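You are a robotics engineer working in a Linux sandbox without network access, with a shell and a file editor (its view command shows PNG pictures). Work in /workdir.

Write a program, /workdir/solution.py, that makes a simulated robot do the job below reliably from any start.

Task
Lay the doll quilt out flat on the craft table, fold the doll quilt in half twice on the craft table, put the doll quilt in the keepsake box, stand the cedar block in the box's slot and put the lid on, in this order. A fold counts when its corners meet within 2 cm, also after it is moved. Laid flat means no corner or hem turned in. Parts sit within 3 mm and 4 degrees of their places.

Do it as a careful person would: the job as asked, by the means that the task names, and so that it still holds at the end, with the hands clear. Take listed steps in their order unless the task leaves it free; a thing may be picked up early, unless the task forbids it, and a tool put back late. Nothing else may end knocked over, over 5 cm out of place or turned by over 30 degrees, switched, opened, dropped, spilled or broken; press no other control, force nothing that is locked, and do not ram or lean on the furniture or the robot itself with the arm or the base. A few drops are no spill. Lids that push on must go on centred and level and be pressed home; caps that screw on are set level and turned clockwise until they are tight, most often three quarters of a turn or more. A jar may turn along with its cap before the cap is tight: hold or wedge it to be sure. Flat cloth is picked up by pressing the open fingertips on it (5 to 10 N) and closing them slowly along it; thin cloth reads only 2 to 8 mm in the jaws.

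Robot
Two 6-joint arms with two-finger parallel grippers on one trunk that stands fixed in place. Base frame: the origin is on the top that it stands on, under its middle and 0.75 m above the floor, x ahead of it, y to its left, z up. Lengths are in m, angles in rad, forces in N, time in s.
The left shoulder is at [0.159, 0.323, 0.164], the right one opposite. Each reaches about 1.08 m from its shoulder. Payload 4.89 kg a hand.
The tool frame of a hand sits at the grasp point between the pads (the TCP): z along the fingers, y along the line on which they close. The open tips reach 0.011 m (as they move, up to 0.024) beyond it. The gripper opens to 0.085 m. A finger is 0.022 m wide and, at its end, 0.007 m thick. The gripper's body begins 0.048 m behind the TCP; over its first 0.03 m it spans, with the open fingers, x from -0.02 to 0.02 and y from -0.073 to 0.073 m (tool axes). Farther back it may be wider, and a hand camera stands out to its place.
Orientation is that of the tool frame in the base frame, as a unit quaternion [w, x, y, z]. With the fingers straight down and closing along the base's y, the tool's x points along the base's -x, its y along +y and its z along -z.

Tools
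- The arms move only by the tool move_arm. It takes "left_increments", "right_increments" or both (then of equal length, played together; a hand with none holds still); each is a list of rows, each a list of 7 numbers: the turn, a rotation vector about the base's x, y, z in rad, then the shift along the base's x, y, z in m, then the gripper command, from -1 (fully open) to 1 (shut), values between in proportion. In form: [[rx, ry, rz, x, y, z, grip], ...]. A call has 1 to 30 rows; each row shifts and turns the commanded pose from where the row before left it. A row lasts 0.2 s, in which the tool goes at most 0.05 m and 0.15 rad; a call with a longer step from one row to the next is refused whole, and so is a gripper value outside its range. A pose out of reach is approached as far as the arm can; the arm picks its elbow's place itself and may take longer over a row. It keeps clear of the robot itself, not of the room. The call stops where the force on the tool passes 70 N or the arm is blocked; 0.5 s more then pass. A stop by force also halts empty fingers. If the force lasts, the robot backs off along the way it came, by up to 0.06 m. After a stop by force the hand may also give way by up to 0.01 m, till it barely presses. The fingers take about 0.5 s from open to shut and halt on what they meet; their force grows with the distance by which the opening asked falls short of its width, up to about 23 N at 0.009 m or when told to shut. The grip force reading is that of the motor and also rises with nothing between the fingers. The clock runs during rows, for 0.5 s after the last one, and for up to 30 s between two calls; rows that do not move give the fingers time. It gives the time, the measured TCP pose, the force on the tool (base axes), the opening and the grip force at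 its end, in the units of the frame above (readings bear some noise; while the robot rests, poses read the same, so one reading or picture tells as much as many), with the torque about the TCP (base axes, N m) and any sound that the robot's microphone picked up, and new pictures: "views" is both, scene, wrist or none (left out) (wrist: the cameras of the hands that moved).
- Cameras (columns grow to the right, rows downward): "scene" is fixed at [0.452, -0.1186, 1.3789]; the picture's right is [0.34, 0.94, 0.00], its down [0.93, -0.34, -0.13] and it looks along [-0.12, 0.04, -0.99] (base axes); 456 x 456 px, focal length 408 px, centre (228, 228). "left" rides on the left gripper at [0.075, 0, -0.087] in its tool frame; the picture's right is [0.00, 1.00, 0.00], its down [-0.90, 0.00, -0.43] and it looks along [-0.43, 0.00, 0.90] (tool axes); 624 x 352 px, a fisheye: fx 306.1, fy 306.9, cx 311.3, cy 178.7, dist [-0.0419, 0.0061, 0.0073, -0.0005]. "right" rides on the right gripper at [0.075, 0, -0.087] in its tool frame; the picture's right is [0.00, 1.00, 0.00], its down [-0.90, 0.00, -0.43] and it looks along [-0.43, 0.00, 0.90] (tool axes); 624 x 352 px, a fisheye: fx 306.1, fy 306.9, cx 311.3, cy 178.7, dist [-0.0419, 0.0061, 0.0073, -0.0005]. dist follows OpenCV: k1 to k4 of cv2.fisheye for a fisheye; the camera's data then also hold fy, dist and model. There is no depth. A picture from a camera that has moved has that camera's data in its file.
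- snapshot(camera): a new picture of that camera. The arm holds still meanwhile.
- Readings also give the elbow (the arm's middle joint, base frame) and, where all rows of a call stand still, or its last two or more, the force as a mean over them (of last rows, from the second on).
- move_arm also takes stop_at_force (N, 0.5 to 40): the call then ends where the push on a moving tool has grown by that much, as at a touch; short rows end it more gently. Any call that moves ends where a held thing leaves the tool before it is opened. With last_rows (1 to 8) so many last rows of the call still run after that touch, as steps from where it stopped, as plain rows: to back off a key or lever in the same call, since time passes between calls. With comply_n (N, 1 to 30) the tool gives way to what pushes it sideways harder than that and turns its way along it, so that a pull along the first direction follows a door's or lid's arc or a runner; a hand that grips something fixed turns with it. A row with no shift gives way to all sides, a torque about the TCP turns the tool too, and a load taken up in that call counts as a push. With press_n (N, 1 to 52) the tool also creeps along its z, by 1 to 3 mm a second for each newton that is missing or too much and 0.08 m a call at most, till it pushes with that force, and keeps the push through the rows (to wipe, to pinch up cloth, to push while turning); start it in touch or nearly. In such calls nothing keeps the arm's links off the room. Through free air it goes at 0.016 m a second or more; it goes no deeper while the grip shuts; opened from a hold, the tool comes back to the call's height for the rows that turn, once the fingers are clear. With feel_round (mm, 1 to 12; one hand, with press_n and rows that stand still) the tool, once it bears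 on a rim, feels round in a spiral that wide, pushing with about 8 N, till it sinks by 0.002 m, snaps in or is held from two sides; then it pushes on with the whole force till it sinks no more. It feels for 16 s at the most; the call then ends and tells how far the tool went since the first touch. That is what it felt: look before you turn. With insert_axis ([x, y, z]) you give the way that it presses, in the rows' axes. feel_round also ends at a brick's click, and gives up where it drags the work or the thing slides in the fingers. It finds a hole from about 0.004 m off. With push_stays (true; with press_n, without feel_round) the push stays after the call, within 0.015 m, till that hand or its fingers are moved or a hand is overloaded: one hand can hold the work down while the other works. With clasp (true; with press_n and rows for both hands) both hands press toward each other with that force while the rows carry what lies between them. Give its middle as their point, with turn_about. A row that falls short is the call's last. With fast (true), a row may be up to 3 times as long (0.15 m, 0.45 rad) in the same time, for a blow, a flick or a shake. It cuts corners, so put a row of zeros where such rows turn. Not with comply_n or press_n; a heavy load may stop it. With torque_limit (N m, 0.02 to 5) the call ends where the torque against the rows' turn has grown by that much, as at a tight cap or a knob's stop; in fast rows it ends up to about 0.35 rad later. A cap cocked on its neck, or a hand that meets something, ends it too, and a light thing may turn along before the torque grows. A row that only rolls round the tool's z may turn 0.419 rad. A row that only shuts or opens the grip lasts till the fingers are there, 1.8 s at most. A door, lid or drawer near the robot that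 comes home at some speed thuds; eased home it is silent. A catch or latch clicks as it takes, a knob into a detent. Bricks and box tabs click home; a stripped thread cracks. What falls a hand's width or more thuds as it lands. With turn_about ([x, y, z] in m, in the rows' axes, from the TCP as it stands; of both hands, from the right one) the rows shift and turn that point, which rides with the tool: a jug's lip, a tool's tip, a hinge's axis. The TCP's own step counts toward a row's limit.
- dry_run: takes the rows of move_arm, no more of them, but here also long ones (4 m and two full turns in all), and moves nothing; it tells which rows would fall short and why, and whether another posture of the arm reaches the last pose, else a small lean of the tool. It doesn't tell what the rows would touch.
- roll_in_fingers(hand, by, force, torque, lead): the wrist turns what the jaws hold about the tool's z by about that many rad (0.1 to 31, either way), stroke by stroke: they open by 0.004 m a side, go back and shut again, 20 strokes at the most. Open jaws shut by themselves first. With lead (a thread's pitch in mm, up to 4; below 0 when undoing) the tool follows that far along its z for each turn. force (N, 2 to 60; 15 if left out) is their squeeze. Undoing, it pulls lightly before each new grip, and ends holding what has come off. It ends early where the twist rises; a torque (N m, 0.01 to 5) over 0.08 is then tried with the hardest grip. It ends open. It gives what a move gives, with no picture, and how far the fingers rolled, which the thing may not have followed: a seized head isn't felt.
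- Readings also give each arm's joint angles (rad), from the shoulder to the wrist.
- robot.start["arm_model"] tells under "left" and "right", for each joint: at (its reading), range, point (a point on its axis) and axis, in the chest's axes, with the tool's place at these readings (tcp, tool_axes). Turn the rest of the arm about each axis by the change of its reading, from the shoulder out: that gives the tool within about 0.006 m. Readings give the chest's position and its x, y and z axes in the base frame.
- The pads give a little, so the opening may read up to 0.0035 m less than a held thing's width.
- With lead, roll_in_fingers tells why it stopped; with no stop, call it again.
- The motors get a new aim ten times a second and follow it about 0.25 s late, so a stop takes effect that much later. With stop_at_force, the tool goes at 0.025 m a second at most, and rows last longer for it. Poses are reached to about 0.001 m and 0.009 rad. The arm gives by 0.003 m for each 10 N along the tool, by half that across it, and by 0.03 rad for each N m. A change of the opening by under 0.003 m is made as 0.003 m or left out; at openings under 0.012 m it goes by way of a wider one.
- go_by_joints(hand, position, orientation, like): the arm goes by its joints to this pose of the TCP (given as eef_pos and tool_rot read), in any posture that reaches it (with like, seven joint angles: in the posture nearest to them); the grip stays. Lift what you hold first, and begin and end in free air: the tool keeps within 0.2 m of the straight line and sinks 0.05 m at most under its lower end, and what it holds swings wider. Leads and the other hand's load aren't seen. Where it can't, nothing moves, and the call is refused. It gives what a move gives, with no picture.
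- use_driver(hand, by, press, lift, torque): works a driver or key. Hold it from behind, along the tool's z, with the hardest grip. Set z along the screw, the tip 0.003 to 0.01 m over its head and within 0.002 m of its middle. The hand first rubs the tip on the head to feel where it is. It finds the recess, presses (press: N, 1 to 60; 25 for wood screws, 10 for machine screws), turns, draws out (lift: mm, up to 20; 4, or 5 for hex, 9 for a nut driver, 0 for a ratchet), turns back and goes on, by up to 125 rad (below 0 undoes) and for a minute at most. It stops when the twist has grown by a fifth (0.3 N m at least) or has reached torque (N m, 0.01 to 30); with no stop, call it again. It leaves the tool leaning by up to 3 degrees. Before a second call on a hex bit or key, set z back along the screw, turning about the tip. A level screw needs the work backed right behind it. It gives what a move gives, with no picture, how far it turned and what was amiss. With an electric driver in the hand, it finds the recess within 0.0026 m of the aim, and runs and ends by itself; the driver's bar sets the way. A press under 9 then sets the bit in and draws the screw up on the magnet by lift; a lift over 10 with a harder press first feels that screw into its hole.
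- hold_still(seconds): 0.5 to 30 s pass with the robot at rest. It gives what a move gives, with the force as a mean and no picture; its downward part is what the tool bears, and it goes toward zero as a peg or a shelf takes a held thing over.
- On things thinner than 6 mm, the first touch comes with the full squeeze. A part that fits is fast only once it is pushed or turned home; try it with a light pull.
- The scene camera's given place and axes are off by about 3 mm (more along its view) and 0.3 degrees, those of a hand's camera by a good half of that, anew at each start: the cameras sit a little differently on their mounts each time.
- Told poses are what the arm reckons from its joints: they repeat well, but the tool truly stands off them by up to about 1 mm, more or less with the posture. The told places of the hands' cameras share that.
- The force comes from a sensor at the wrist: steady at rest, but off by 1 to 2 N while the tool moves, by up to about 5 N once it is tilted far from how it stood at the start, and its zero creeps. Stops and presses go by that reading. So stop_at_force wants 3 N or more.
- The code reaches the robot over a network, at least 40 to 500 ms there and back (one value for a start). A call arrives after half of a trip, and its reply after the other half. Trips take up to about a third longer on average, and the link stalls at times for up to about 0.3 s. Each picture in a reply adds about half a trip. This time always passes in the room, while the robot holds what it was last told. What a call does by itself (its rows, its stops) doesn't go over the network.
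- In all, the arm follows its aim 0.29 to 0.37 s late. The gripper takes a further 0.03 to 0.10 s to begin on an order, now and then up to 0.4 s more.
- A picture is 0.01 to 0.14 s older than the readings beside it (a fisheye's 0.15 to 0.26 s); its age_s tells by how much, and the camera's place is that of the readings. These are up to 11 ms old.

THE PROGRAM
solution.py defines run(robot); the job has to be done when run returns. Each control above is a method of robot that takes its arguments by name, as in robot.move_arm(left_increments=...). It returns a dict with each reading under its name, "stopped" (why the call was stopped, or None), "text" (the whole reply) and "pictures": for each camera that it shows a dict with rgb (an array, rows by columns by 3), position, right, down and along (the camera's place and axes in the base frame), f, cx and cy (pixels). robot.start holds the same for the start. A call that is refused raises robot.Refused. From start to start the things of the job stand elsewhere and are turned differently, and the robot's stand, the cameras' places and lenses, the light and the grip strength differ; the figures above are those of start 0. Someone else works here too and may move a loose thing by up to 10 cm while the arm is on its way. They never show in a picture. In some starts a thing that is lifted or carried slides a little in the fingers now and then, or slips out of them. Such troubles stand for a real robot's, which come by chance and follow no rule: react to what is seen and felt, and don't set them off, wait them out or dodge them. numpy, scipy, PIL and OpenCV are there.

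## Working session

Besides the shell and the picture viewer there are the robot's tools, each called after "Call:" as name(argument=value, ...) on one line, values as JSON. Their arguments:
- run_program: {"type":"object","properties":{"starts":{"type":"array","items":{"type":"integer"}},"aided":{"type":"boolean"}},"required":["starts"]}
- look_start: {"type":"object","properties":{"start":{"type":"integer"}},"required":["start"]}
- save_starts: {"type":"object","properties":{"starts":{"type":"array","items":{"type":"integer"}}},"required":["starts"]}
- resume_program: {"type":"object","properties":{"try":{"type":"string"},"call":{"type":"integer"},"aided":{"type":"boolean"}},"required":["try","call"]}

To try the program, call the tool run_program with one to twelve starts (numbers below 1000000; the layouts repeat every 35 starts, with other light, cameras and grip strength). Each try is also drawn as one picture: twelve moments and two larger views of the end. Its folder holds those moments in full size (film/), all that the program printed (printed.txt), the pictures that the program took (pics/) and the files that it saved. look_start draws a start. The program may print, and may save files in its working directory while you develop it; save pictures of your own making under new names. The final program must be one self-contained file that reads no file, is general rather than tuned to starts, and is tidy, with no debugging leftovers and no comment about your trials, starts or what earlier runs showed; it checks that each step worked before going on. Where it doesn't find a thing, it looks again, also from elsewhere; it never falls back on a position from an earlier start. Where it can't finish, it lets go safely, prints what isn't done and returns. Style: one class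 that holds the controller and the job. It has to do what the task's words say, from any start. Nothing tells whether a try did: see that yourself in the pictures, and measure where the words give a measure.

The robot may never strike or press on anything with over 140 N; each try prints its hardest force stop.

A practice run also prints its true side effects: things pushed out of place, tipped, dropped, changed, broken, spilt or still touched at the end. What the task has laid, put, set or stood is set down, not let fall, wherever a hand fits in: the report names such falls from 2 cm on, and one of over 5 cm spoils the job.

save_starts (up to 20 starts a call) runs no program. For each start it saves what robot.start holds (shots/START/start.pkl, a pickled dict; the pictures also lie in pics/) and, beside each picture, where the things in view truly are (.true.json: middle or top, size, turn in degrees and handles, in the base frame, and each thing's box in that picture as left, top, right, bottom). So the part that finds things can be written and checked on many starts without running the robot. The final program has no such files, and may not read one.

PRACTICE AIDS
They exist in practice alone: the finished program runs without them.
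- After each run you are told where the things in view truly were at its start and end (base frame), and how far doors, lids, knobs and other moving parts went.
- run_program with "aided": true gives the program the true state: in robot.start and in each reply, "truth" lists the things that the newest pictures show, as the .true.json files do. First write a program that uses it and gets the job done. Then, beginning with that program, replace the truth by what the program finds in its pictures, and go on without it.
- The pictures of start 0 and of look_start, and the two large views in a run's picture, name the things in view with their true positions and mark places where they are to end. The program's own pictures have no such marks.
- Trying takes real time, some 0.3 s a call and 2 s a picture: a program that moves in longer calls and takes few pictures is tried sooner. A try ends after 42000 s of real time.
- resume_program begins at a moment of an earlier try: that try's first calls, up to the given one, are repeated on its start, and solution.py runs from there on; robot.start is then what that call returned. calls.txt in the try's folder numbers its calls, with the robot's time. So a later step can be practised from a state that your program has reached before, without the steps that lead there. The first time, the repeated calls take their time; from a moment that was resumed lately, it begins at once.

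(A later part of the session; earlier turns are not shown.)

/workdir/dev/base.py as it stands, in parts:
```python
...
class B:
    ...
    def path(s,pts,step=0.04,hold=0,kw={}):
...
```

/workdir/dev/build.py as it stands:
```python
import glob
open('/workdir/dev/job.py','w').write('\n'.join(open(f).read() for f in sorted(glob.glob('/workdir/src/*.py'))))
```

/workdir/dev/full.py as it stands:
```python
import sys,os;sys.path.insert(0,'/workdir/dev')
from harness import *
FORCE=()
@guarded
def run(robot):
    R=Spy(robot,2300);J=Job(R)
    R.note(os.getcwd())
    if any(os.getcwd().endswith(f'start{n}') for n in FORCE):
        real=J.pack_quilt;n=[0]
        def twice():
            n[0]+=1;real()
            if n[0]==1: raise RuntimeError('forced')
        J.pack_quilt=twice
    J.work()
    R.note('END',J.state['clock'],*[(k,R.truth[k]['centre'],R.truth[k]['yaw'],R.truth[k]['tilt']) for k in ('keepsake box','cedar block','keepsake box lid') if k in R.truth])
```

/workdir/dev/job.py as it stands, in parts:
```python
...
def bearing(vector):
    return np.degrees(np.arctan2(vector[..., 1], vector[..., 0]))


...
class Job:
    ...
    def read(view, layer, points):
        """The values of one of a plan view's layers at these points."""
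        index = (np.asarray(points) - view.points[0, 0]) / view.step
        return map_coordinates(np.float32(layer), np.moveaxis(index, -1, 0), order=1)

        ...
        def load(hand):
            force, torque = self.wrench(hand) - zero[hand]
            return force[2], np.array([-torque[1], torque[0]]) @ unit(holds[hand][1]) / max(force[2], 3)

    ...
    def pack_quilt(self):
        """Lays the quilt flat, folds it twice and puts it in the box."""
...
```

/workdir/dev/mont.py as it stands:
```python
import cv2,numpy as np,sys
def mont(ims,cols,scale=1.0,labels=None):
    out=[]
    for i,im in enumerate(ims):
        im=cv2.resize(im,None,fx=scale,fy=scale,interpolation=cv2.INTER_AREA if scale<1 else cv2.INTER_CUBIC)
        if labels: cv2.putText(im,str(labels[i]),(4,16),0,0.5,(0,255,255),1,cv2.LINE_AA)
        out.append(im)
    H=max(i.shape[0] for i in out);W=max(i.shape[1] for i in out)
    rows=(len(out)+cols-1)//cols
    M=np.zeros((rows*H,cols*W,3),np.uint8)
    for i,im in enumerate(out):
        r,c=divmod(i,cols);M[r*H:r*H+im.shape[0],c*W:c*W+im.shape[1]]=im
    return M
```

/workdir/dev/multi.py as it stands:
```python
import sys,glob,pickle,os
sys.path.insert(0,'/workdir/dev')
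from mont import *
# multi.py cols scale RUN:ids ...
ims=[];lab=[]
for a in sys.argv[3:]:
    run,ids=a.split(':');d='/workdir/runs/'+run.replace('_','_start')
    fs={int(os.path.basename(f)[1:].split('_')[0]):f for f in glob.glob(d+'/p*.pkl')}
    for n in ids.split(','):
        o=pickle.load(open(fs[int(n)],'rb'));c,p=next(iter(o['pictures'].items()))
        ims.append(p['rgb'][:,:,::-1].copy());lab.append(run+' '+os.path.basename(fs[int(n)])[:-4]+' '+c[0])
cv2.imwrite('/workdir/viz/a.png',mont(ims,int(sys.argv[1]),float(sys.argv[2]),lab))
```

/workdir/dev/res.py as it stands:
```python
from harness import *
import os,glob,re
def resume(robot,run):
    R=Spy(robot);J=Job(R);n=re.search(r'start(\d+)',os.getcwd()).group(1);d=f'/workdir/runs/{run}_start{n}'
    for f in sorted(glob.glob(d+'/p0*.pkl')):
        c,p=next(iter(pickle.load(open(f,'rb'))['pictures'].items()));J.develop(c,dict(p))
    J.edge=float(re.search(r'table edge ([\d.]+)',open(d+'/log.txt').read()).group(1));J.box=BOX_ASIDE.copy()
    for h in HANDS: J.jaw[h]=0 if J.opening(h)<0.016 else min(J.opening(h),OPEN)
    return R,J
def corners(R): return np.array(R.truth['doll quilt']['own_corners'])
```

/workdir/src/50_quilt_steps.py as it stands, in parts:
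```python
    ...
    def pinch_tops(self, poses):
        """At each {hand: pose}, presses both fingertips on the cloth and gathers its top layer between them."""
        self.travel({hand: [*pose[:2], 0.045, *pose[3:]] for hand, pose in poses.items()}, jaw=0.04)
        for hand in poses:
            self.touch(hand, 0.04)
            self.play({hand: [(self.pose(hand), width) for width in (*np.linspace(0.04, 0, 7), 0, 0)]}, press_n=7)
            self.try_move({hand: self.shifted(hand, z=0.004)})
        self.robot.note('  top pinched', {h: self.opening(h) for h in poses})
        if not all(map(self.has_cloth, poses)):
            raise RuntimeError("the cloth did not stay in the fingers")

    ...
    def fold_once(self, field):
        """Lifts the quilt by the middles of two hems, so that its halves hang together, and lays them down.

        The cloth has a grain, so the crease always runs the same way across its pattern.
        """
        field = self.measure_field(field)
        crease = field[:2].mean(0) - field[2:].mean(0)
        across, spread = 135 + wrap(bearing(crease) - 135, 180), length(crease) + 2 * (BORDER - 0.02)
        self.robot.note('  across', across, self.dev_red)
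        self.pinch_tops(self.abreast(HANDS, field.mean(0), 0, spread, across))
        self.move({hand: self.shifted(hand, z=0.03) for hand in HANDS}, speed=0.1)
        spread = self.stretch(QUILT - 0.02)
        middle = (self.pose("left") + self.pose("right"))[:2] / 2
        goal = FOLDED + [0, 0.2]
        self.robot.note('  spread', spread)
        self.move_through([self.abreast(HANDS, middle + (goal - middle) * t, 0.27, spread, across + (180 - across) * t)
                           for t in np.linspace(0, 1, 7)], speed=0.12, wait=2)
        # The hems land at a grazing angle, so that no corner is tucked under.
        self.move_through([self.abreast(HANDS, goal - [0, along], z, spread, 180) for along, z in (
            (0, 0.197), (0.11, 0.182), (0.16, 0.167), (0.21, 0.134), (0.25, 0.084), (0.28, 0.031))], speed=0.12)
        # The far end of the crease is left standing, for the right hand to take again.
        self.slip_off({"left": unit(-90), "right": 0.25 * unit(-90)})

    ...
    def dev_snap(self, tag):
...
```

View /workdir/viz/a.png

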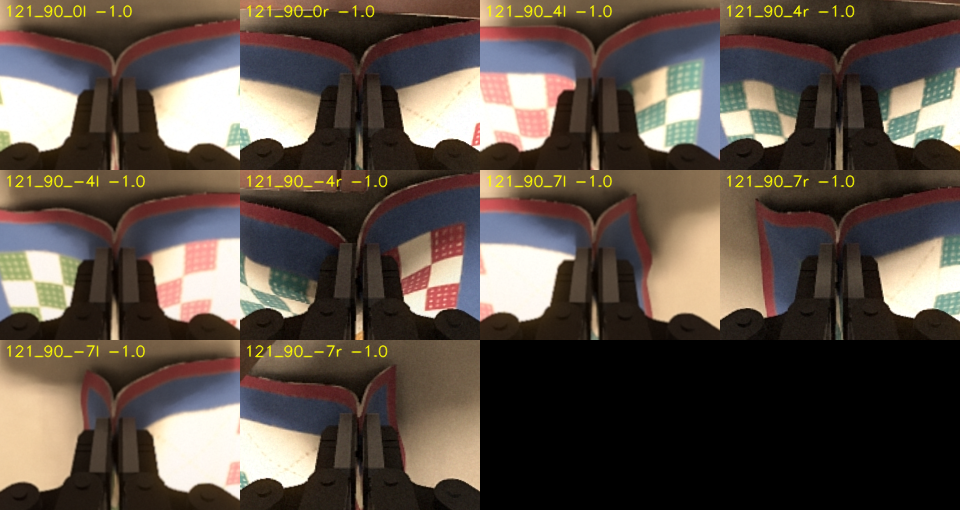

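```bash
cd /workdir && python - <<'EOF'
s=open('src/50_quilt_steps.py').read()
s=s.replace("for hand, pose in poses.items()}, jaw=0.04)","for hand, pose in poses.items()}, jaw=0.052)")
s=s.replace("(*np.linspace(0.04, 0, 7), 0, 0)","(*np.linspace(0.052, 0, 9), 0, 0)")
s=s.replace("""        # The hems land at a grazing angle""","""        self.dev_snap('hang1')
        # The hems land at a grazing angle""")
open('src/50_quilt_steps.py','w').write(s)
EOF
python dev/build.py; cat > solution.py <<'EOF'
import sys;sys.path.insert(0,'/workdir/dev')
from res import *
@guarded
def run(robot):
    R,J=resume(robot,'106');R.snapshot(camera='left')
    c=corners(R)[:,:2];m=c.mean(0);c=c[np.argsort(bearing(c-m))]
    J.flatten=lambda t:m+(c-m)*0.865
    J.folded=True;J.pack_quilt()
EOF
```

```text
(no output)
```

Call:
resume_program(try="runs/106_start82", call=146, aided=true)

```text
start 82: the program ran to its end; ended at 644 s after 110 calls; force stops 0; side effects: none; picture: runs/122_start82/film.png
truly, at the start (base frame, m): doll quilt middle [0.435, 0.06, 0.021], its own corners [[0.458, 0.026, 0.001], [0.53, 0.152, 0.024], [0.404, 0.134, 0.001], [0.362, -0.059, 0.005]], 28% lying open; craft table top [0.34, 0.05, 0.0], turned 90.0 degrees; keepsake box top [0.481, -0.278, 0.006], turned -8.0 degrees; keepsake box middle [0.484, -0.259, 0.032], turned -8.0 degrees; cedar block middle [0.712, 0.378, 0.022], turned -70.0 degrees; keepsake box lid middle [0.441, 0.442, 0.022], turned 97.0 degrees
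truly, at the end (base frame, m): doll quilt middle [0.518, -0.317, 0.009], its own corners [[0.436, -0.221, 0.011], [0.431, -0.226, 0.01], [0.434, -0.222, 0.009], [0.441, -0.225, 0.007]], 26% lying open; craft table top [0.34, 0.05, 0.0], turned 90.0 degrees; keepsake box top [0.519, -0.333, 0.006], turned -1.0 degrees; keepsake box middle [0.52, -0.314, 0.032], turned -1.0 degrees; cedar block middle [0.712, 0.378, 0.022], turned -70.0 degrees; keepsake box lid middle [0.441, 0.442, 0.022], turned 97.0 degrees; cedar block board middle [0.673, 0.324, 0.004], turned 101.0 degrees
```

```bash
cd /workdir && grep -E "FOLD|hang1|pinched|spread|propped|stopped" runs/122_start82/log.txt | cut -c1-250
```

```text
  top pinched {'left': 0.0025, 'right': 0.0025}
  spread 0.34192339785396375
    hang1 4 tips [269, 226, 246] [610, 224, 246] w 0.0025 0.0025 f [ 1.4  0.2 -0.2] [-1.3  0.2 -0.6] corners [628, 228, 76] [620, 225, 80] [253, 223, 78] [263, 228, 78]
FOLD half 6 467.9 true 10 excess [15.  3.] bare 12 whole 0.87 tip 8 corners [[631, 112, 1], [258, 105, 1], [250, 111, 2], [621, 110, 3]]
  pinched {'right': 0.0028}
FOLD quarter 19 562.1 true 11 excess [8. 4.] bare 8 whole 0.88 tip 11 corners [[0, 0, 1], [-8, 6, 3], [-8, 2, 4], [-5, 9, 5]]
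FOLD boxed 31 643.3 true 10 excess [11.  3.] bare 8 whole 0.86 tip 12 corners [[0, 0, 7], [-7, 3, 9], [-10, -1, 10], [-5, 4, 11]]
```

```bash
cd /workdir && sed -i 's/Spy(robot,2300)/Spy(robot,1900)/' dev/full.py && cp dev/full.py solution.py
```

```text
(no output)
```

Call:
run_program(starts=[96,98,99,100,102,104,105,106,107,108,109,111], aided=true)

```text
start 96: the program ran to its end; ended at 863 s after 351 calls; force stops 0; side effects: none; picture: runs/123_start96/film.png
truly, at the start (base frame, m): doll quilt middle [0.477, 0.092, 0.02], its own corners [[0.492, 0.047, 0.001], [0.572, 0.165, 0.016], [0.513, 0.234, 0.001], [0.388, 0.005, 0.005]], 31% lying open; craft table top [0.29, 0.1, 0.0], turned 90.0 degrees; keepsake box top [0.486, -0.168, 0.006], turned -16.0 degrees; keepsake box middle [0.491, -0.15, 0.032], turned -16.0 degrees; cedar block middle [0.681, 0.454, 0.009], turned -63.0 degrees; keepsake box lid middle [0.38, 0.483, 0.022], turned 99.0 degrees
truly, at the end (base frame, m): craft table top [0.29, 0.1, 0.0], turned 90.0 degrees; keepsake box middle [0.483, -0.155, 0.032], turned -12.0 degrees; keepsake box lid middle [0.483, -0.156, 0.079], turned 168.0 degrees; cedar block board middle [0.612, 0.438, 0.004], turned 96.0 degrees
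Failed: the lid's knob is not in the fingers
Done.

start 98: the program ran to its end; ended at 1511 s after 681 calls; force stops 0; side effects: none; picture: runs/123_start98/film.png
truly, at the start (base frame, m): doll quilt middle [0.355, 0.07, 0.024], its own corners [[0.38, 0.041, 0.001], [0.452, 0.135, 0.012], [0.328, 0.18, 0.001], [0.336, -0.036, 0.002]], 21% lying open; craft table top [0.29, 0.1, 0.0], turned 90.0 degrees; keepsake box top [0.483, -0.188, 0.006], turned 92.0 degrees; keepsake box middle [0.464, -0.189, 0.032], turned 92.0 degrees; cedar block middle [0.547, 0.337, 0.009], turned -62.0 degrees; keepsake box lid middle [0.352, 0.474, 0.022], turned 102.0 degrees
truly, at the end (base frame, m): craft table top [0.29, 0.1, 0.0], turned 90.0 degrees; keepsake box middle [0.468, -0.185, 0.032], turned 92.0 degrees; keepsake box lid middle [0.467, -0.184, 0.079], turned 92.0 degrees; cedar block board middle [0.614, 0.392, 0.004], turned 84.0 degrees
Failed: the quilt does not lie clear of the box's walls and slot
Done.

start 99: the program ran to its end; ended at 766 s after 340 calls; force stops 0; side effects: none; picture: runs/123_start99/film.png
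truly, at the start (base frame, m): doll quilt middle [0.446, 0.144, 0.023], its own corners [[0.459, 0.111, 0.001], [0.554, 0.213, 0.015], [0.463, 0.222, 0.001], [0.365, 0.061, 0.004]], 26% lying open; craft table top [0.29, 0.1, 0.0], turned 90.0 degrees; keepsake box top [0.432, -0.247, 0.006], turned 1.0 degrees; keepsake box middle [0.432, -0.228, 0.032], turned 1.0 degrees; cedar block middle [0.652, 0.371, 0.03], turned 115.0 degrees; keepsake box lid middle [0.367, 0.468, 0.022], turned 35.0 degrees; cedar block board middle [0.628, 0.415, 0.004], turned 86.0 degrees
truly, at the end (base frame, m): craft table top [0.29, 0.1, 0.0], turned 90.0 degrees; keepsake box middle [0.432, -0.227, 0.032], turned 1.0 degrees; keepsake box lid middle [0.431, -0.227, 0.079], turned 2.0 degrees; cedar block board middle [0.628, 0.415, 0.004], turned 86.0 degrees
Done.

start 100: the program ran to its end; ended at 882 s after 379 calls; force stops 0; side effects: none; picture: runs/123_start100/film.png
truly, at the start (base frame, m): doll quilt middle [0.475, 0.082, 0.021], its own corners [[0.492, 0.044, 0.001], [0.586, 0.103, 0.002], [0.505, 0.143, 0.001], [0.376, 0.038, 0.001]], 28% lying open; craft table top [0.29, 0.1, 0.0], turned 90.0 degrees; keepsake box top [0.45, -0.246, 0.006], turned -71.0 degrees; keepsake box middle [0.468, -0.24, 0.032], turned -71.0 degrees; cedar block middle [0.628, 0.393, 0.03], turned -36.0 degrees; keepsake box lid middle [0.355, 0.468, 0.022], turned -142.0 degrees; cedar block board middle [0.627, 0.438, 0.004], turned 83.0 degrees
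truly, at the end (base frame, m): craft table top [0.29, 0.1, 0.0], turned 90.0 degrees; keepsake box middle [0.472, -0.239, 0.032], turned -70.0 degrees; keepsake box lid middle [0.472, -0.239, 0.079], turned 110.0 degrees; cedar block board middle [0.627, 0.438, 0.004], turned 83.0 degrees
Done.

start 102: the program ran to its end; ended at 1042 s after 478 calls; force stops 0; side effects: none; picture: runs/123_start102/film.png
truly, at the start (base frame, m): doll quilt middle [0.498, 0.019, 0.021], its own corners [[0.518, -0.013, 0.001], [0.598, 0.064, 0.005], [0.521, 0.103, 0.001], [0.411, -0.092, 0.02]], 28% lying open; craft table top [0.34, 0.05, 0.0], turned 90.0 degrees; keepsake box top [0.5, -0.218, 0.006], turned -84.0 degrees; keepsake box middle [0.519, -0.216, 0.032], turned -84.0 degrees; cedar block middle [0.682, 0.364, 0.03], turned 45.0 degrees; keepsake box lid middle [0.405, 0.44, 0.022], turned 61.0 degrees; cedar block board middle [0.67, 0.335, 0.004], turned 86.0 degrees
truly, at the end (base frame, m): craft table top [0.34, 0.05, 0.0], turned 90.0 degrees; keepsake box middle [0.513, -0.213, 0.032], turned -82.0 degrees; keepsake box lid middle [0.513, -0.213, 0.079], turned 98.0 degrees; cedar block board middle [0.67, 0.335, 0.004], turned 86.0 degrees
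Failed: stopped in row 6 (right hand): the held thing left the tool; the commanded pose is now the measured one
Failed: stopped in row 13 (right hand): the held thing left the tool; the commanded pose is now the measured one
Failed: stopped in row 9 (right hand): the held thing left the tool; the commanded pose is now the measured one
Done.

start 104: the program ran to its end; ended at 813 s after 322 calls; force stops 0; side effects: none; picture: runs/123_start104/film.png
truly, at the start (base frame, m): doll quilt middle [0.413, 0.143, 0.021], its own corners [[0.436, 0.11, 0.001], [0.52, 0.166, 0.022], [0.419, 0.262, 0.001], [0.341, 0.099, 0.001]], 27% lying open; craft table top [0.29, 0.1, 0.0], turned 90.0 degrees; keepsake box top [0.468, -0.236, 0.006], turned -135.0 degrees; keepsake box middle [0.482, -0.25, 0.032], turned -135.0 degrees; cedar block middle [0.651, 0.353, 0.022], turned -11.0 degrees; keepsake box lid middle [0.385, 0.486, 0.022], turned -26.0 degrees; cedar block board middle [0.625, 0.419, 0.004], turned 93.0 degrees
truly, at the end (base frame, m): doll quilt middle [0.466, -0.228, 0.01], its own corners [[0.336, -0.222, 0.011], [0.339, -0.231, 0.009], [0.34, -0.225, 0.008], [0.35, -0.223, 0.007]], 27% lying open; craft table top [0.29, 0.1, 0.0], turned 90.0 degrees; keepsake box top [0.468, -0.227, 0.006], turned -137.0 degrees; keepsake box middle [0.481, -0.241, 0.032], turned -137.0 degrees; cedar block middle [0.564, -0.33, 0.028], turned -137.0 degrees; keepsake box lid middle [0.481, -0.241, 0.079], turned 44.0 degrees; cedar block board middle [0.625, 0.419, 0.004], turned 93.0 degrees
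Done.

start 105: the program ran to its end; ended at 930 s after 389 calls; force stops 0; side effects: none; picture: runs/123_start105/film.png
truly, at the start (base frame, m): doll quilt middle [0.434, 0.053, 0.027], its own corners [[0.446, 0.027, 0.001], [0.497, 0.159, 0.026], [0.468, 0.172, 0.025], [0.398, -0.047, 0.001]], 19% lying open; craft table top [0.34, 0.05, 0.0], turned 90.0 degrees; keepsake box top [0.542, -0.246, 0.006], turned 162.0 degrees; keepsake box middle [0.536, -0.264, 0.032], turned 162.0 degrees; cedar block middle [0.68, 0.329, 0.03], turned 50.0 degrees; keepsake box lid middle [0.406, 0.433, 0.022], turned 106.0 degrees; cedar block board middle [0.668, 0.35, 0.004], turned 92.0 degrees
truly, at the end (base frame, m): craft table top [0.34, 0.05, 0.0], turned 90.0 degrees; keepsake box middle [0.528, -0.265, 0.032], turned 165.0 degrees; keepsake box lid middle [0.528, -0.266, 0.079], turned 165.0 degrees; cedar block board middle [0.668, 0.35, 0.004], turned 92.0 degrees
Done.

start 106: the program ran to its end; ended at 1682 s after 674 calls; force stops 1, the hardest at 83 N; side effects: none; picture: runs/123_start106/film.png
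truly, at the start (base frame, m): doll quilt middle [0.391, 0.134, 0.024], its own corners [[0.407, 0.106, 0.001], [0.487, 0.204, 0.023], [0.358, 0.219, 0.001], [0.285, 0.031, 0.002]], 23% lying open; craft table top [0.29, 0.1, 0.0], turned 90.0 degrees; keepsake box top [0.494, -0.281, 0.006], turned 90.0 degrees; keepsake box middle [0.475, -0.281, 0.032], turned 90.0 degrees; cedar block middle [0.635, 0.458, 0.03], turned 162.0 degrees; keepsake box lid middle [0.374, 0.485, 0.022], turned 79.0 degrees
truly, at the end (base frame, m): craft table top [0.29, 0.1, 0.0], turned 90.0 degrees; keepsake box middle [0.47, -0.276, 0.032], turned 93.0 degrees; keepsake box lid middle [0.47, -0.276, 0.079], turned 93.0 degrees; cedar block board middle [0.622, 0.445, 0.004], turned 83.0 degrees
Done.

start 107: the program ran to its end; ended at 674 s after 304 calls; force stops 0; side effects: none; picture: runs/123_start107/film.png
truly, at the start (base frame, m): doll quilt middle [0.447, 0.121, 0.021], its own corners [[0.457, 0.089, 0.001], [0.557, 0.157, 0.007], [0.499, 0.234, 0.001], [0.356, 0.017, 0.001]], 29% lying open; craft table top [0.29, 0.1, 0.0], turned 90.0 degrees; keepsake box top [0.486, -0.197, 0.006], turned 104.0 degrees; keepsake box middle [0.468, -0.201, 0.032], turned 104.0 degrees; cedar block middle [0.601, 0.369, 0.03], turned 90.0 degrees; keepsake box lid middle [0.387, 0.477, 0.022], turned 96.0 degrees
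truly, at the end (base frame, m): craft table top [0.29, 0.1, 0.0], turned 90.0 degrees; keepsake box middle [0.463, -0.196, 0.032], turned 105.0 degrees; keepsake box lid middle [0.463, -0.195, 0.079], turned 105.0 degrees; cedar block board middle [0.601, 0.369, 0.004], turned 90.0 degrees
Done.

start 108: the program ran to its end; ended at 1126 s after 424 calls; force stops 1, the hardest at 70 N; side effects: none; picture: runs/123_start108/film.png
truly, at the start (base frame, m): doll quilt middle [0.471, 0.111, 0.021], its own corners [[0.483, 0.072, 0.001], [0.586, 0.184, 0.015], [0.457, 0.182, 0.001], [0.402, 0.031, 0.001]], 24% lying open; craft table top [0.29, 0.1, 0.0], turned 90.0 degrees; keepsake box top [0.468, -0.163, 0.006], turned 83.0 degrees; keepsake box middle [0.449, -0.16, 0.032], turned 83.0 degrees; cedar block middle [0.588, 0.359, 0.03], turned -57.0 degrees; keepsake box lid middle [0.352, 0.497, 0.022], turned -3.0 degrees
truly, at the end (base frame, m): doll quilt middle [0.462, -0.156, 0.01], its own corners [[0.36, -0.231, 0.007], [0.36, -0.223, 0.007], [0.358, -0.225, 0.015], [0.362, -0.234, 0.011]], 26% lying open; craft table top [0.29, 0.1, 0.0], turned 90.0 degrees; keepsake box top [0.468, -0.16, 0.006], turned 83.0 degrees; keepsake box middle [0.449, -0.158, 0.032], turned 83.0 degrees; cedar block middle [0.328, -0.142, 0.028], turned 83.0 degrees; keepsake box lid middle [0.449, -0.158, 0.079], turned 83.0 degrees; cedar block board middle [0.618, 0.353, 0.004], turned 110.0 degrees
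Done.

start 109: the program ran to its end; ended at 886 s after 371 calls; force stops 0; side effects: none; picture: runs/123_start109/film.png
truly, at the start (base frame, m): doll quilt middle [0.426, 0.172, 0.023], its own corners [[0.439, 0.142, 0.001], [0.525, 0.25, 0.028], [0.43, 0.241, 0.001], [0.341, 0.104, 0.001]], 24% lying open; craft table top [0.29, 0.1, 0.0], turned 90.0 degrees; keepsake box top [0.484, -0.209, 0.006], turned 27.0 degrees; keepsake box middle [0.476, -0.192, 0.032], turned 27.0 degrees; cedar block middle [0.638, 0.455, 0.022], turned 170.0 degrees; keepsake box lid middle [0.363, 0.484, 0.022], turned 108.0 degrees
truly, at the end (base frame, m): craft table top [0.29, 0.1, 0.0], turned 90.0 degrees; keepsake box middle [0.476, -0.187, 0.032], turned 27.0 degrees; keepsake box lid middle [0.476, -0.187, 0.079], turned 27.0 degrees; cedar block board middle [0.61, 0.368, 0.004], turned 83.0 degrees
Done.

start 111: the program ran to its end; ended at 700 s after 307 calls; force stops 0; side effects: none; picture: runs/123_start111/film.png
truly, at the start (base frame, m): doll quilt middle [0.513, 0.026, 0.021], its own corners [[0.524, -0.013, 0.001], [0.612, 0.051, 0.006], [0.565, 0.143, 0.001], [0.413, -0.085, 0.013]], 30% lying open; craft table top [0.34, 0.05, 0.0], turned 90.0 degrees; keepsake box top [0.505, -0.27, 0.006], turned -7.0 degrees; keepsake box middle [0.507, -0.251, 0.032], turned -7.0 degrees; cedar block middle [0.693, 0.288, 0.027], turned 126.0 degrees; keepsake box lid middle [0.428, 0.441, 0.022], turned 105.0 degrees; cedar block board middle [0.668, 0.349, 0.004], turned 94.0 degrees
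truly, at the end (base frame, m): craft table top [0.34, 0.05, 0.0], turned 90.0 degrees; keepsake box middle [0.504, -0.249, 0.032], turned -6.0 degrees; keepsake box lid middle [0.503, -0.25, 0.079], turned 174.0 degrees; cedar block board middle [0.668, 0.349, 0.004], turned 94.0 degrees
Done.
```

```bash
cd /workdir && cat > dev/t_sum.py <<'EOF'
import sys,glob,re
for run in sys.argv[1:]:
  for f in sorted(glob.glob(f'/workdir/runs/{run}_start*/log.txt'),key=lambda f:int(re.search(r'start(\d+)',f).group(1))):
    s=re.search(r'start(\d+)',f).group(1)+':'
    for l in open(f):
        w=l.split()
        if l.startswith('laid'): s+=' '+w[3].strip('(,').replace('0.','.')+('+' if w[-1]=='1' else '-')
        elif l.startswith(('smoothed','stroked')): s+=f" {w[0][:2]}{w[1]}[{max(map(float,re.search(r'\[(.*)\]',l).group(1).split())):.0f}]"
        elif l.startswith('FOLD'): s+=f" {w[1][0].upper()}{w[2]}={w[5]}"
        elif l.startswith('FAILED'): s+=f" FAIL{w[1]}"
        elif 'propped' in l: s+=' prop'
        elif 'top pinched' in l: s+=' tp'+','.join(f'{float(x)*1e4:.0f}' for x in re.findall(r': ([\d.e-]+)',l))
        elif 'stopped' in l and 'force' in l: s+=' FORCE'+w[1]
    print(s)
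EOF
python dev/t_sum.py 123
```

```text
96: .97- sm11[4] tp23,23 H16=9 Q29=10 B41=10 FAIL67
98: .46+ .63- .98+ sm18[9] st19[8] tp24,24 H24=10 Q37=16 B49=18 FAIL49 tp48 .31- .4- .37+ .45+ .96- sm74[8] tp24,24 H79=15 Q92=12 B104=14
99: .77- .99- sm16[5] tp24,24 H21=11 Q34=17 B46=11
100: .78- .97+ sm17[10] st18[5] tp29,24 H23=19 Q36=15 B48=12
102: .67- .99- sm14[9] tp23,23 H19=10 Q32=17 B44=14 FAIL58 FAIL69 FAIL80
104: .53- .99- sm13[7] tp25,25 H18=16 Q31=16 B43=14
105: .37+ .48- .99+ sm20[7] tp23,23 H25=13 Q38=15 B50=12
106: .37+ .35+ .57- FORCE18 .61- .74- .72+ .88- sm34[370] .9+ sm39[370] .92- sm44[370] .95+ sm52[14] st53[8] tp25,25 H58=24 Q71=26 B83=18
107: .94- sm10[10] st11[10] tp29,24 H16=4 Q29=15 B41=12
108: .43+ .89- sm14[370] .97+ sm19[36] FORCE23 .97- sm25[5] tp23,29 H30=7 Q43=13 B55=11
109: .46- .73+ .98+ sm19[5] tp26,26 H24=18 Q37=10 B49=14
111: .98- sm10[6] tp23,23 H15=7 Q28=17 prop B40=11
```

```bash
cd /workdir && grep -E -B4 -A1 "FAILED" runs/123_start98/log.txt | cut -c1-240; grep -E -B3 -A2 "stopped" runs/123_start106/log.txt runs/123_start108/log.txt -h | cut -c1-200; grep -E "FOLD|hang1|corner" runs/123_start106/log.txt | sed 's/tips.*corners/ /' | cut -c1-200; sed -n '/FOLD boxed/,$p' runs/123_start102/log.txt | cut -c1-140;  python dev/multi.py 2 1 123_98:38,45,47,49 123_106:53,58,64,71
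```

```text
    before 43 tips [352, -225, 259] [350, -364, 260] w 0.0048 0.004 f [-0.5 -1.3  0.2] [ 0.   2.4 -0.7] corners [347, -190, 123] [365, -204, 115] [355, -198, 113] [350, -199, 108]
    down 45 tips [580, -228, 24] [577, -369, 25] w 0.0048 0.004 f [-1.3 -2.6  3. ] [-1.7  2.6  4.6] corners [483, -187, 11] [486, -196, 7] [477, -193, 9] [469, -194, 13]
    off 47 tips [610, -229, 141] [607, -370, 142] w 0.0296 0.03 f [-0.8 -0.4  0.6] [ 0.3  0.3 -0.2] corners [483, -187, 11] [485, -196, 7] [477, -194, 8] [468, -194, 12]
FOLD boxed 49 568.7 true 18 excess [ 5. 10.] bare 12 whole 0.90 tip 14 corners [[0, 0, 7], [-8, 2, 8], [-2, 9, 11], [-17, 2, 12]]
FAILED 49 568.7 the quilt does not lie clear of the box's walls and slot
  top pinched {'right': 0.0048}
  spread 0.2172000920810118
laid 15 297.6 (0.57, 0.039) corners 1 open 0.57 toward -1
  edge {'left': [-2.0, 2.6, 10.7, 4.2], 'right': [-2.9, 1.4, 12.0, 8.6]}
   stopped 18 close stopped in row 3 (left hand): the force on the tool passed its limit at 83 N (the readings are from after the stop); the
  pinched {'left': 0.0048, 'right': 0.0036}
  spread 0.21540083565297513
--
  edge {'left': [-2.7, 1.5, 8.7, 12.6], 'right': [-1.2, 2.4, 9.8, 15.8]}
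  pinched {'left': 0.0023, 'right': 0.0}
  edge {'right': [-2.0, 2.6, 8.8, 10.4]}
   stopped 23 close stopped in row 3 (right hand): the force on the tool passed its limit at 70 N (the readings are from after the stop); th
  pinched {'right': 0.0023}
  spread 0.2917008399028018
laid 8 148.3 (0.37, 0.036) corners 2 open 0.32 toward 1
laid 11 213.7 (0.35, 0.051) corners 0 open 0.30 toward 1
laid 15 297.6 (0.57, 0.039) corners 1 open 0.57 toward -1
laid 19 373.1 (0.61, 0.03) corners 0 open 0.60 toward -1
laid 23 461.4 (0.74, 0.024) corners 0 open 0.70 toward -1
laid 28 555.6 (0.72, 0.038) corners 0 open 0.65 toward 1
laid 33 642.8 (0.88, 0.033) corners 1 open 0.93 toward -1
laid 38 760.6 (0.9, 0.024) corners 1 open 0.92 toward 1
laid 43 881.1 (0.92, 0.025) corners 2 open 0.97 toward -1
laid 51 1083.1 (0.95, 0.026) corners 2 open 0.99 toward 1
    hang1 56   [249, 233, 85] [261, 209, 78] [627, 222, 81] [609, 240, 85]
FOLD half 58 1216.5 true 24 excess [16.  2.] bare 10 whole 0.93 tip 8 corners [[252, 106, 1], [627, 108, 1], [252, 105, 18], [612, 103, 19]]
  far corner [0.628 0.109] [0.63  0.104] 90.53276433068811
    raised 60   [254, 102, 17] [254, 103, 1] [629, 101, 1] [614, 94, 18]
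    shut 62   [255, 102, 17] [255, 102, 1] [611, 121, 30] [602, 101, 24]
    apex 63   [255, 102, 17] [255, 102, 1] [358, 116, 89] [358, 96, 76]
  corner [0.255 0.105]
    down 66   [255, 103, 16] [254, 102, 1] [277, 105, 38] [281, 85, 25]
    off 68   [254, 105, 13] [254, 102, 1] [262, 103, 26] [258, 93, 7]
FOLD quarter 71 1316.1 true 26 excess [2. 5.] bare 10 whole 0.91 tip 8 corners [[0, 0, 1], [4, -9, 7], [0, 3, 13], [8, 1, 26]]
    dragged 72   [531, 114, 13] [531, 111, 1] [539, 112, 24] [534, 102, 7]
    up 73   [531, 114, 13] [531, 111, 1] [539, 112, 24] [534, 102, 7]
    shut 75   [534, 115, 13] [535, 111, 1] [542, 113, 23] [538, 103, 7]
    hang 76   [535, 112, 102] [552, 112, 108] [516, 117, 114] [538, 102, 107]
    before 77   [345, -201, 105] [361, -201, 111] [326, -196, 116] [347, -211, 109]
    down 79   [431, -196, 12] [437, -195, 7] [435, -198, 25] [429, -204, 11]
    off 81   [431, -196, 12] [437, -195, 7] [435, -198, 25] [429, -204, 11]
FOLD boxed 83 1390.3 true 18 excess [8. 5.] bare 9 whole 0.89 tip 8 corners [[0, 0, 7], [-8, -9, 11], [-6, -1, 12], [-2, -3, 25]]
FOLD boxed 44 494.6 true 14 excess [5. 1.] bare 6 whole 0.89 tip 16 corners [[0, 0, 7], [-13, -4, 9], [-6, 1, 9], [-6, 2, 10]]
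slotted 0.03368533123284578 -0.00934542715549469 [ 0.116 -0.202]
block [0.682 0.364 0.024] [0.014 0.005 1.   ] [ 0.3 -0.5 -0.   2.5]
   stopped 58 block stopped in row 6 (right hand): the held thing left the tool; the commanded pose is now the measured one
FAILED 58 617.1 stopped in row 6 (right hand): the held thing left the tool; the commanded pose is now the measured one
slotted 0.0297073507681489 -0.030069449916481972 [ 0.097 -0.216]
block [0.46  0.076 0.024] [ 0.005 -0.006 -1.   ] [ 0.4 -2.4 -3.4 -0.7]
   stopped 69 block stopped in row 13 (right hand): the held thing left the tool; the commanded pose is now the measured one
FAILED 69 714.8 stopped in row 13 (right hand): the held thing left the tool; the commanded pose is now the measured one
slotted 0.030932258814573288 -0.08443760126829147 [ 0.042 -0.272]
block [ 0.481 -0.025  0.024] [-0.005 -0.004  1.   ] [ 0.5 -2.2 -3.1 -0.9]
   ! 80 block heard: thud
   stopped 80 block stopped in row 9 (right hand): the held thing left the tool; the commanded pose is now the measured one
FAILED 80 812.3 stopped in row 9 (right hand): the held thing left the tool; the commanded pose is now the measured one
slotted 0.02340094279497862 -0.11172733642160892 [ 0.025 -0.296]
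block [ 0.486 -0.049  0.024] [-0.001  0.01   1.   ] [ 0.4 -2.3 -3.2 -1. ]
touch -9.999999999999593e-05
slotted 0.3485988932661712 0.24409282207489014 [ 0.053 -0.262]
knob [ 512.6   -213.5    100.417] [0.1 0.4 1.8]
END 1042.2 ('keepsake box', [0.513, -0.213, 0.032], -82.0, 0) ('cedar block', [0.634, -0.196, 0.028], 98.0, 0) ('keepsake box lid', [0.513, 
```

View /workdir/viz/a.png

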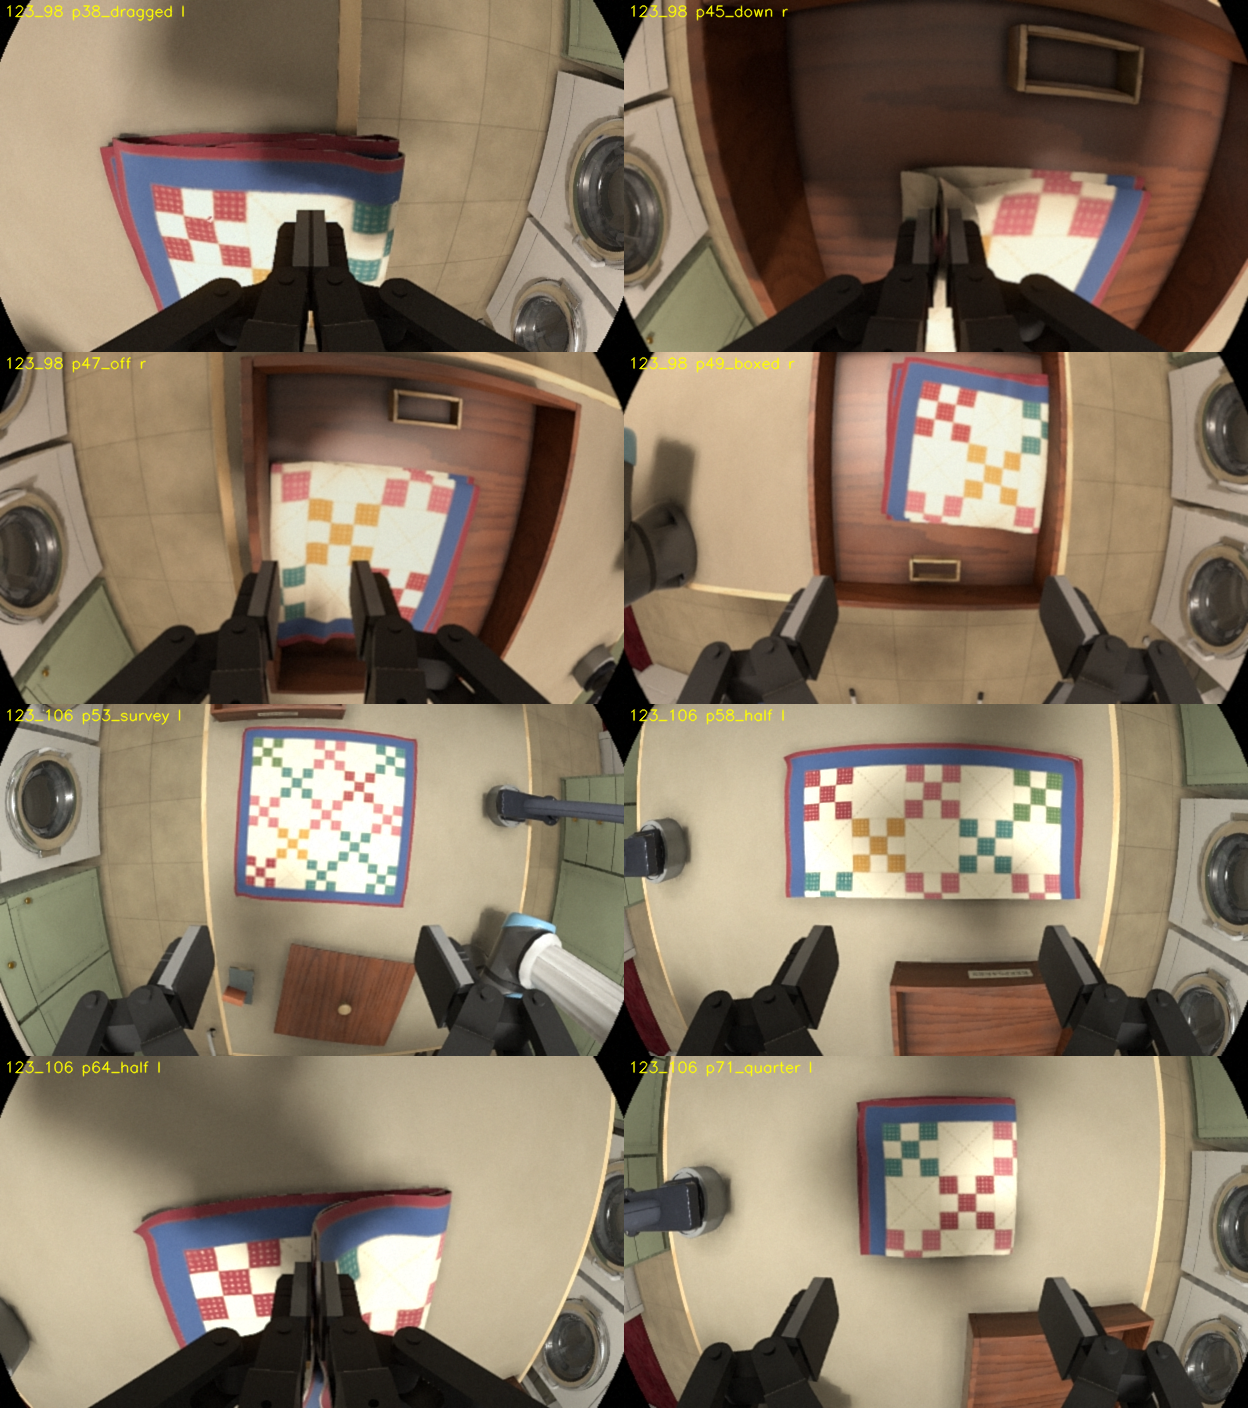

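```bash
cd /workdir && python - <<'EOF'
import glob,re
n=0
for f in sorted(glob.glob('runs/*/log.txt')):
    if int(f[5:8])<84: continue
    L=open(f).read().split('\n');n+=sum(l.startswith('  pinched') for l in L)
    for i,l in enumerate(L):
        m=re.search(r'stopped (\d+) (\w+) stopped in row (\d+) \((\w+).*limit at (\d+)',l)
        if m: print(f[5:-8],*m.groups(),'|',L[i-1][:75].replace("'",''),'|',L[i+1][:50].replace("'",''))
print(n)
EOF
python dev/multi.py 3 0.7 123_106:17,18,19,34,39,44 123_108:14,19,23
```

```text
092_start4 19 close 5 right 70 |   edge {left: [-2.6, 1.8, 9.7, 12.0], right: [-1.9, 2.1, 9.8, 18.1]} |   pinched {left: 0.0032, right: 0.0024}
092_start9 49 close 7 left 70 |   edge {left: [-3.2, 1.4, 8.6, 9.9], right: [-2.1, 2.2, 9.2, 23.1]} |   pinched {left: 0.0028, right: 0.0028}
098_start48 16 close 3 left 80 |   edge {left: [-2.5, 1.6, 8.9, 9.4], right: [-4.1, 1.9, 10.8, 1.4]} |   pinched {left: 0.0025, right: 0.0028}
099_start58 12 close 3 left 81 |   edge {left: [-3.0, 1.8, 9.9, 17.8], right: [-4.0, 2.0, 9.6, -2.2]} |   pinched {left: 0.0029, right: 0.0029}
099_start62 95 close 6 left 70 |   edge {left: [-2.6, 2.2, 9.1, 16.5], right: [-2.1, 2.0, 8.6, 29.3]} |   pinched {left: 0.0017, right: 0.0029}
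099_start62 293 close 6 left 70 |   edge {left: [-2.7, 1.5, 9.3, 16.9], right: [-3.5, 1.3, 10.7, 8.6]} |   pinched {left: 0.0017, right: 0.0029}
099_start62 299 close 7 left 71 |   edge {left: [-2.2, 1.7, 8.8, 18.2], right: [-2.5, 2.0, 11.3, 27.0]} |   pinched {left: 0.002, right: 0.0032}
099_start62 400 close 8 left 73 |   edge {left: [-2.9, 2.2, 9.0, 24.1], right: [-3.0, 1.6, 10.9, 5.6]} |   pinched {left: 0.0029, right: 0.0029}
099_start62 427 close 2 left 100 |   edge {left: [-0.0, 1.3, 9.8, 32.3]} |   pinched {left: 0.0}
099_start62 468 close 8 right 75 |   edge {left: [-2.7, 2.5, 9.4, 20.5], right: [-2.0, 1.7, 9.4, 20.2]} |   pinched {left: 0.002, right: 0.0023}
099_start68 264 close 3 left 91 |   edge {left: [-2.3, 1.7, 9.4, 25.9], right: [-2.8, 1.7, 9.8, 25.1]} |   pinched {left: 0.0021, right: 0.0025}
099_start95 74 survey 2 left 81 | laid 74 1172.0 (0.99, 0.018) corners 3 open 1.02 toward 1 |   dragged {left: array([-0.7,  0.6, -0.1]), rig
099_start95 86 survey 2 left 77 | laid 86 1461.9 (0.99, 0.016) corners 3 open 1.02 toward 1 |   dragged {left: array([0. , 1.2, 3.9]), right
106_start73 22 survey 1 left 81 | laid 22 466.4 (1.0, 0.018) corners 3 open 1.03 toward 1 |   dragged {left: array([-0.6, -0.2,  0.7]), rig
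106_start73 41 survey 1 left 82 | laid 41 945.6 (0.99, 0.016) corners 2 open 1.01 toward 1 |   dragged {left: array([-0.7,  0.3, -0.4]), rig
106_start78 14 survey 2 left 82 | laid 14 242.8 (1.0, 0.014) corners 3 open 1.01 toward 1 |   dragged {left: array([-0.1, -0.3,  0.6]), rig
106_start79 14 close 3 left 82 |   edge {left: [-2.5, 1.7, 9.8, 8.2], right: [-3.3, 2.6, 9.1, 8.5]} |   pinched {left: 0.0031, right: 0.0021}
109_start84 13 close 2 left 94 |   edge {left: [-1.8, 1.6, 9.9, 11.1], right: [-3.3, 3.5, 10.2, 4.7]} |   pinched {left: 0.0023, right: 0.0027}
109_start88 46 close 8 left 71 |   edge {left: [-2.4, 1.1, 9.6, 9.4], right: [-1.8, 1.6, 10.1, 9.9]} |   pinched {left: 0.0024, right: 0.0024}
109_start94 63 close 3 left 75 |   edge {left: [-3.1, 0.9, 10.2, 7.5], right: [-2.5, 1.9, 7.5, 21.3]} |   pinched {left: 0.0075, right: 0.0027}
123_start106 18 close 3 left 83 |   edge {left: [-2.0, 2.6, 10.7, 4.2], right: [-2.9, 1.4, 12.0, 8.6]} |   pinched {left: 0.0048, right: 0.0036}
123_start108 23 close 3 right 70 |   edge {right: [-2.0, 2.6, 8.8, 10.4]} |   pinched {right: 0.0023}
815
```

View /workdir/viz/a.png

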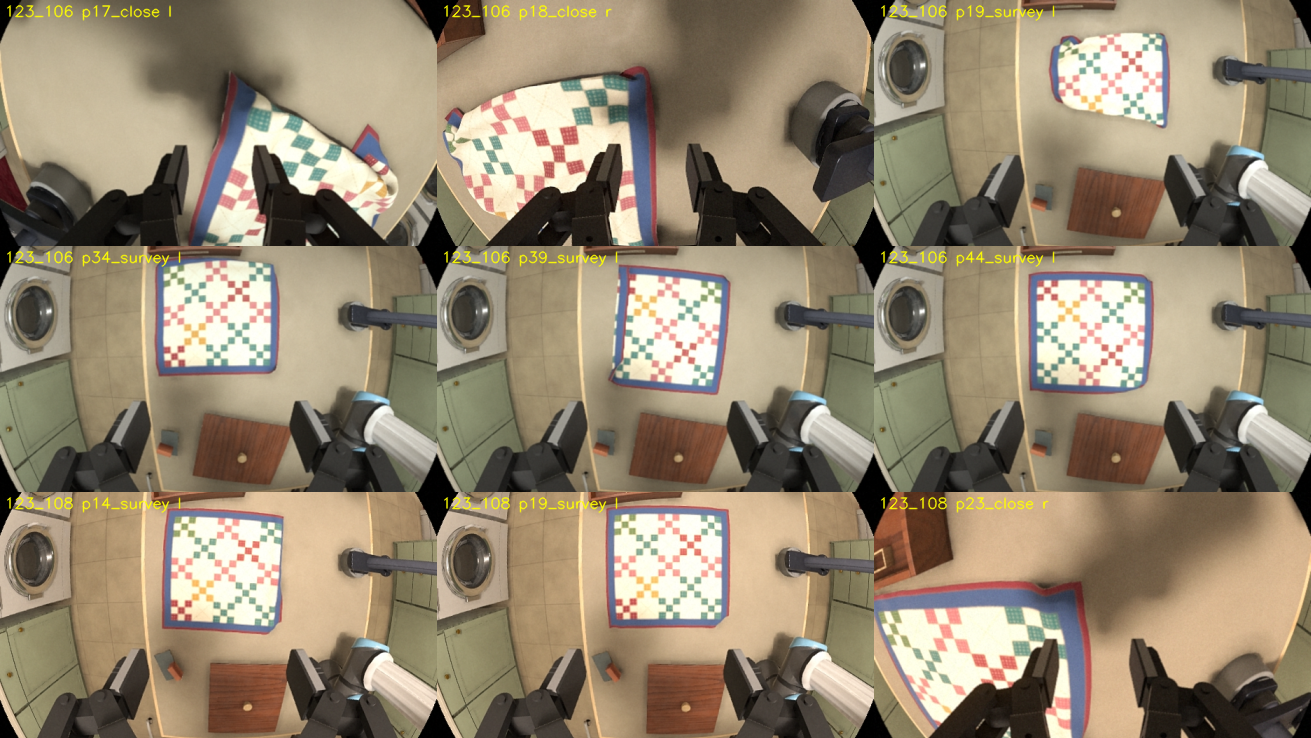

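```bash
cd /workdir && python - <<'EOF'
import pickle,glob,re,numpy as np
for n in (35,36,38,42,43,45,47,49):
    o=pickle.load(open(glob.glob(f'runs/123_start98/p{n}_*.pkl')[0],'rb'))
    print(n,[(t['name'][:8],t.get('centre'),t.get('yaw')) for t in o['truth'] if t['name']=='keepsake box' and 'centre' in t])
rows=[]
for f in sorted(glob.glob('runs/*/log.txt')):
    if int(f[5:8]) not in (92,98,99,106,109,123): continue
    L=open(f).read().split('\n')
    for i,l in enumerate(L):
        if l.startswith('    before') and L[i+1].startswith('    down'):
            g=lambda l:(np.array([eval(x) for x in re.findall(r'\[-?\d+, -?\d+, -?\d+\]',l)]))
            a,b=g(l),g(L[i+1]);rows.append((round(b[:2,0].mean()-b[2:,0].mean()),round(a[:2,2].mean()-a[2:,2].mean()),round(a[:2,2].mean()-a[2:,2].min()),f[5:-8].replace('start','')))
rows.sort();print(len(rows),rows[:8],np.percentile([r[0] for r in rows],[10,50,90]),np.percentile([r[1] for r in rows],[0,10,50,90]))
EOF
python dev/multi.py 3 0.7 123_98:41,42,43 123_99:38,39,40
```

```text
35 [('keepsake', [0.52, -0.317, 0.032], 179.0)]
36 [('keepsake', [0.52, -0.317, 0.032], 179.0)]
38 [('keepsake', [0.52, -0.317, 0.032], 179.0)]
42 [('keepsake', [0.52, -0.317, 0.032], 179.0)]
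43 [('keepsake', [0.52, -0.317, 0.032], 179.0)]
45 [('keepsake', [0.52, -0.317, 0.032], 179.0)]
47 [('keepsake', [0.52, -0.317, 0.032], 179.0)]
49 [('keepsake', [0.52, -0.317, 0.032], 179.0)]
66 [(100, 145, 152, '123_98'), (102, 141, 152, '098_53'), (111, 141, 145, '099_65'), (126, 142, 148, '092_1'), (128, 146, 151, '106_70'), (128, 151, 155, '092_3'), (131, 145, 155, '099_61'), (132, 140, 144, '099_57')] [131.5 139.  146.5] [140.  141.5 148.  151.5]
```

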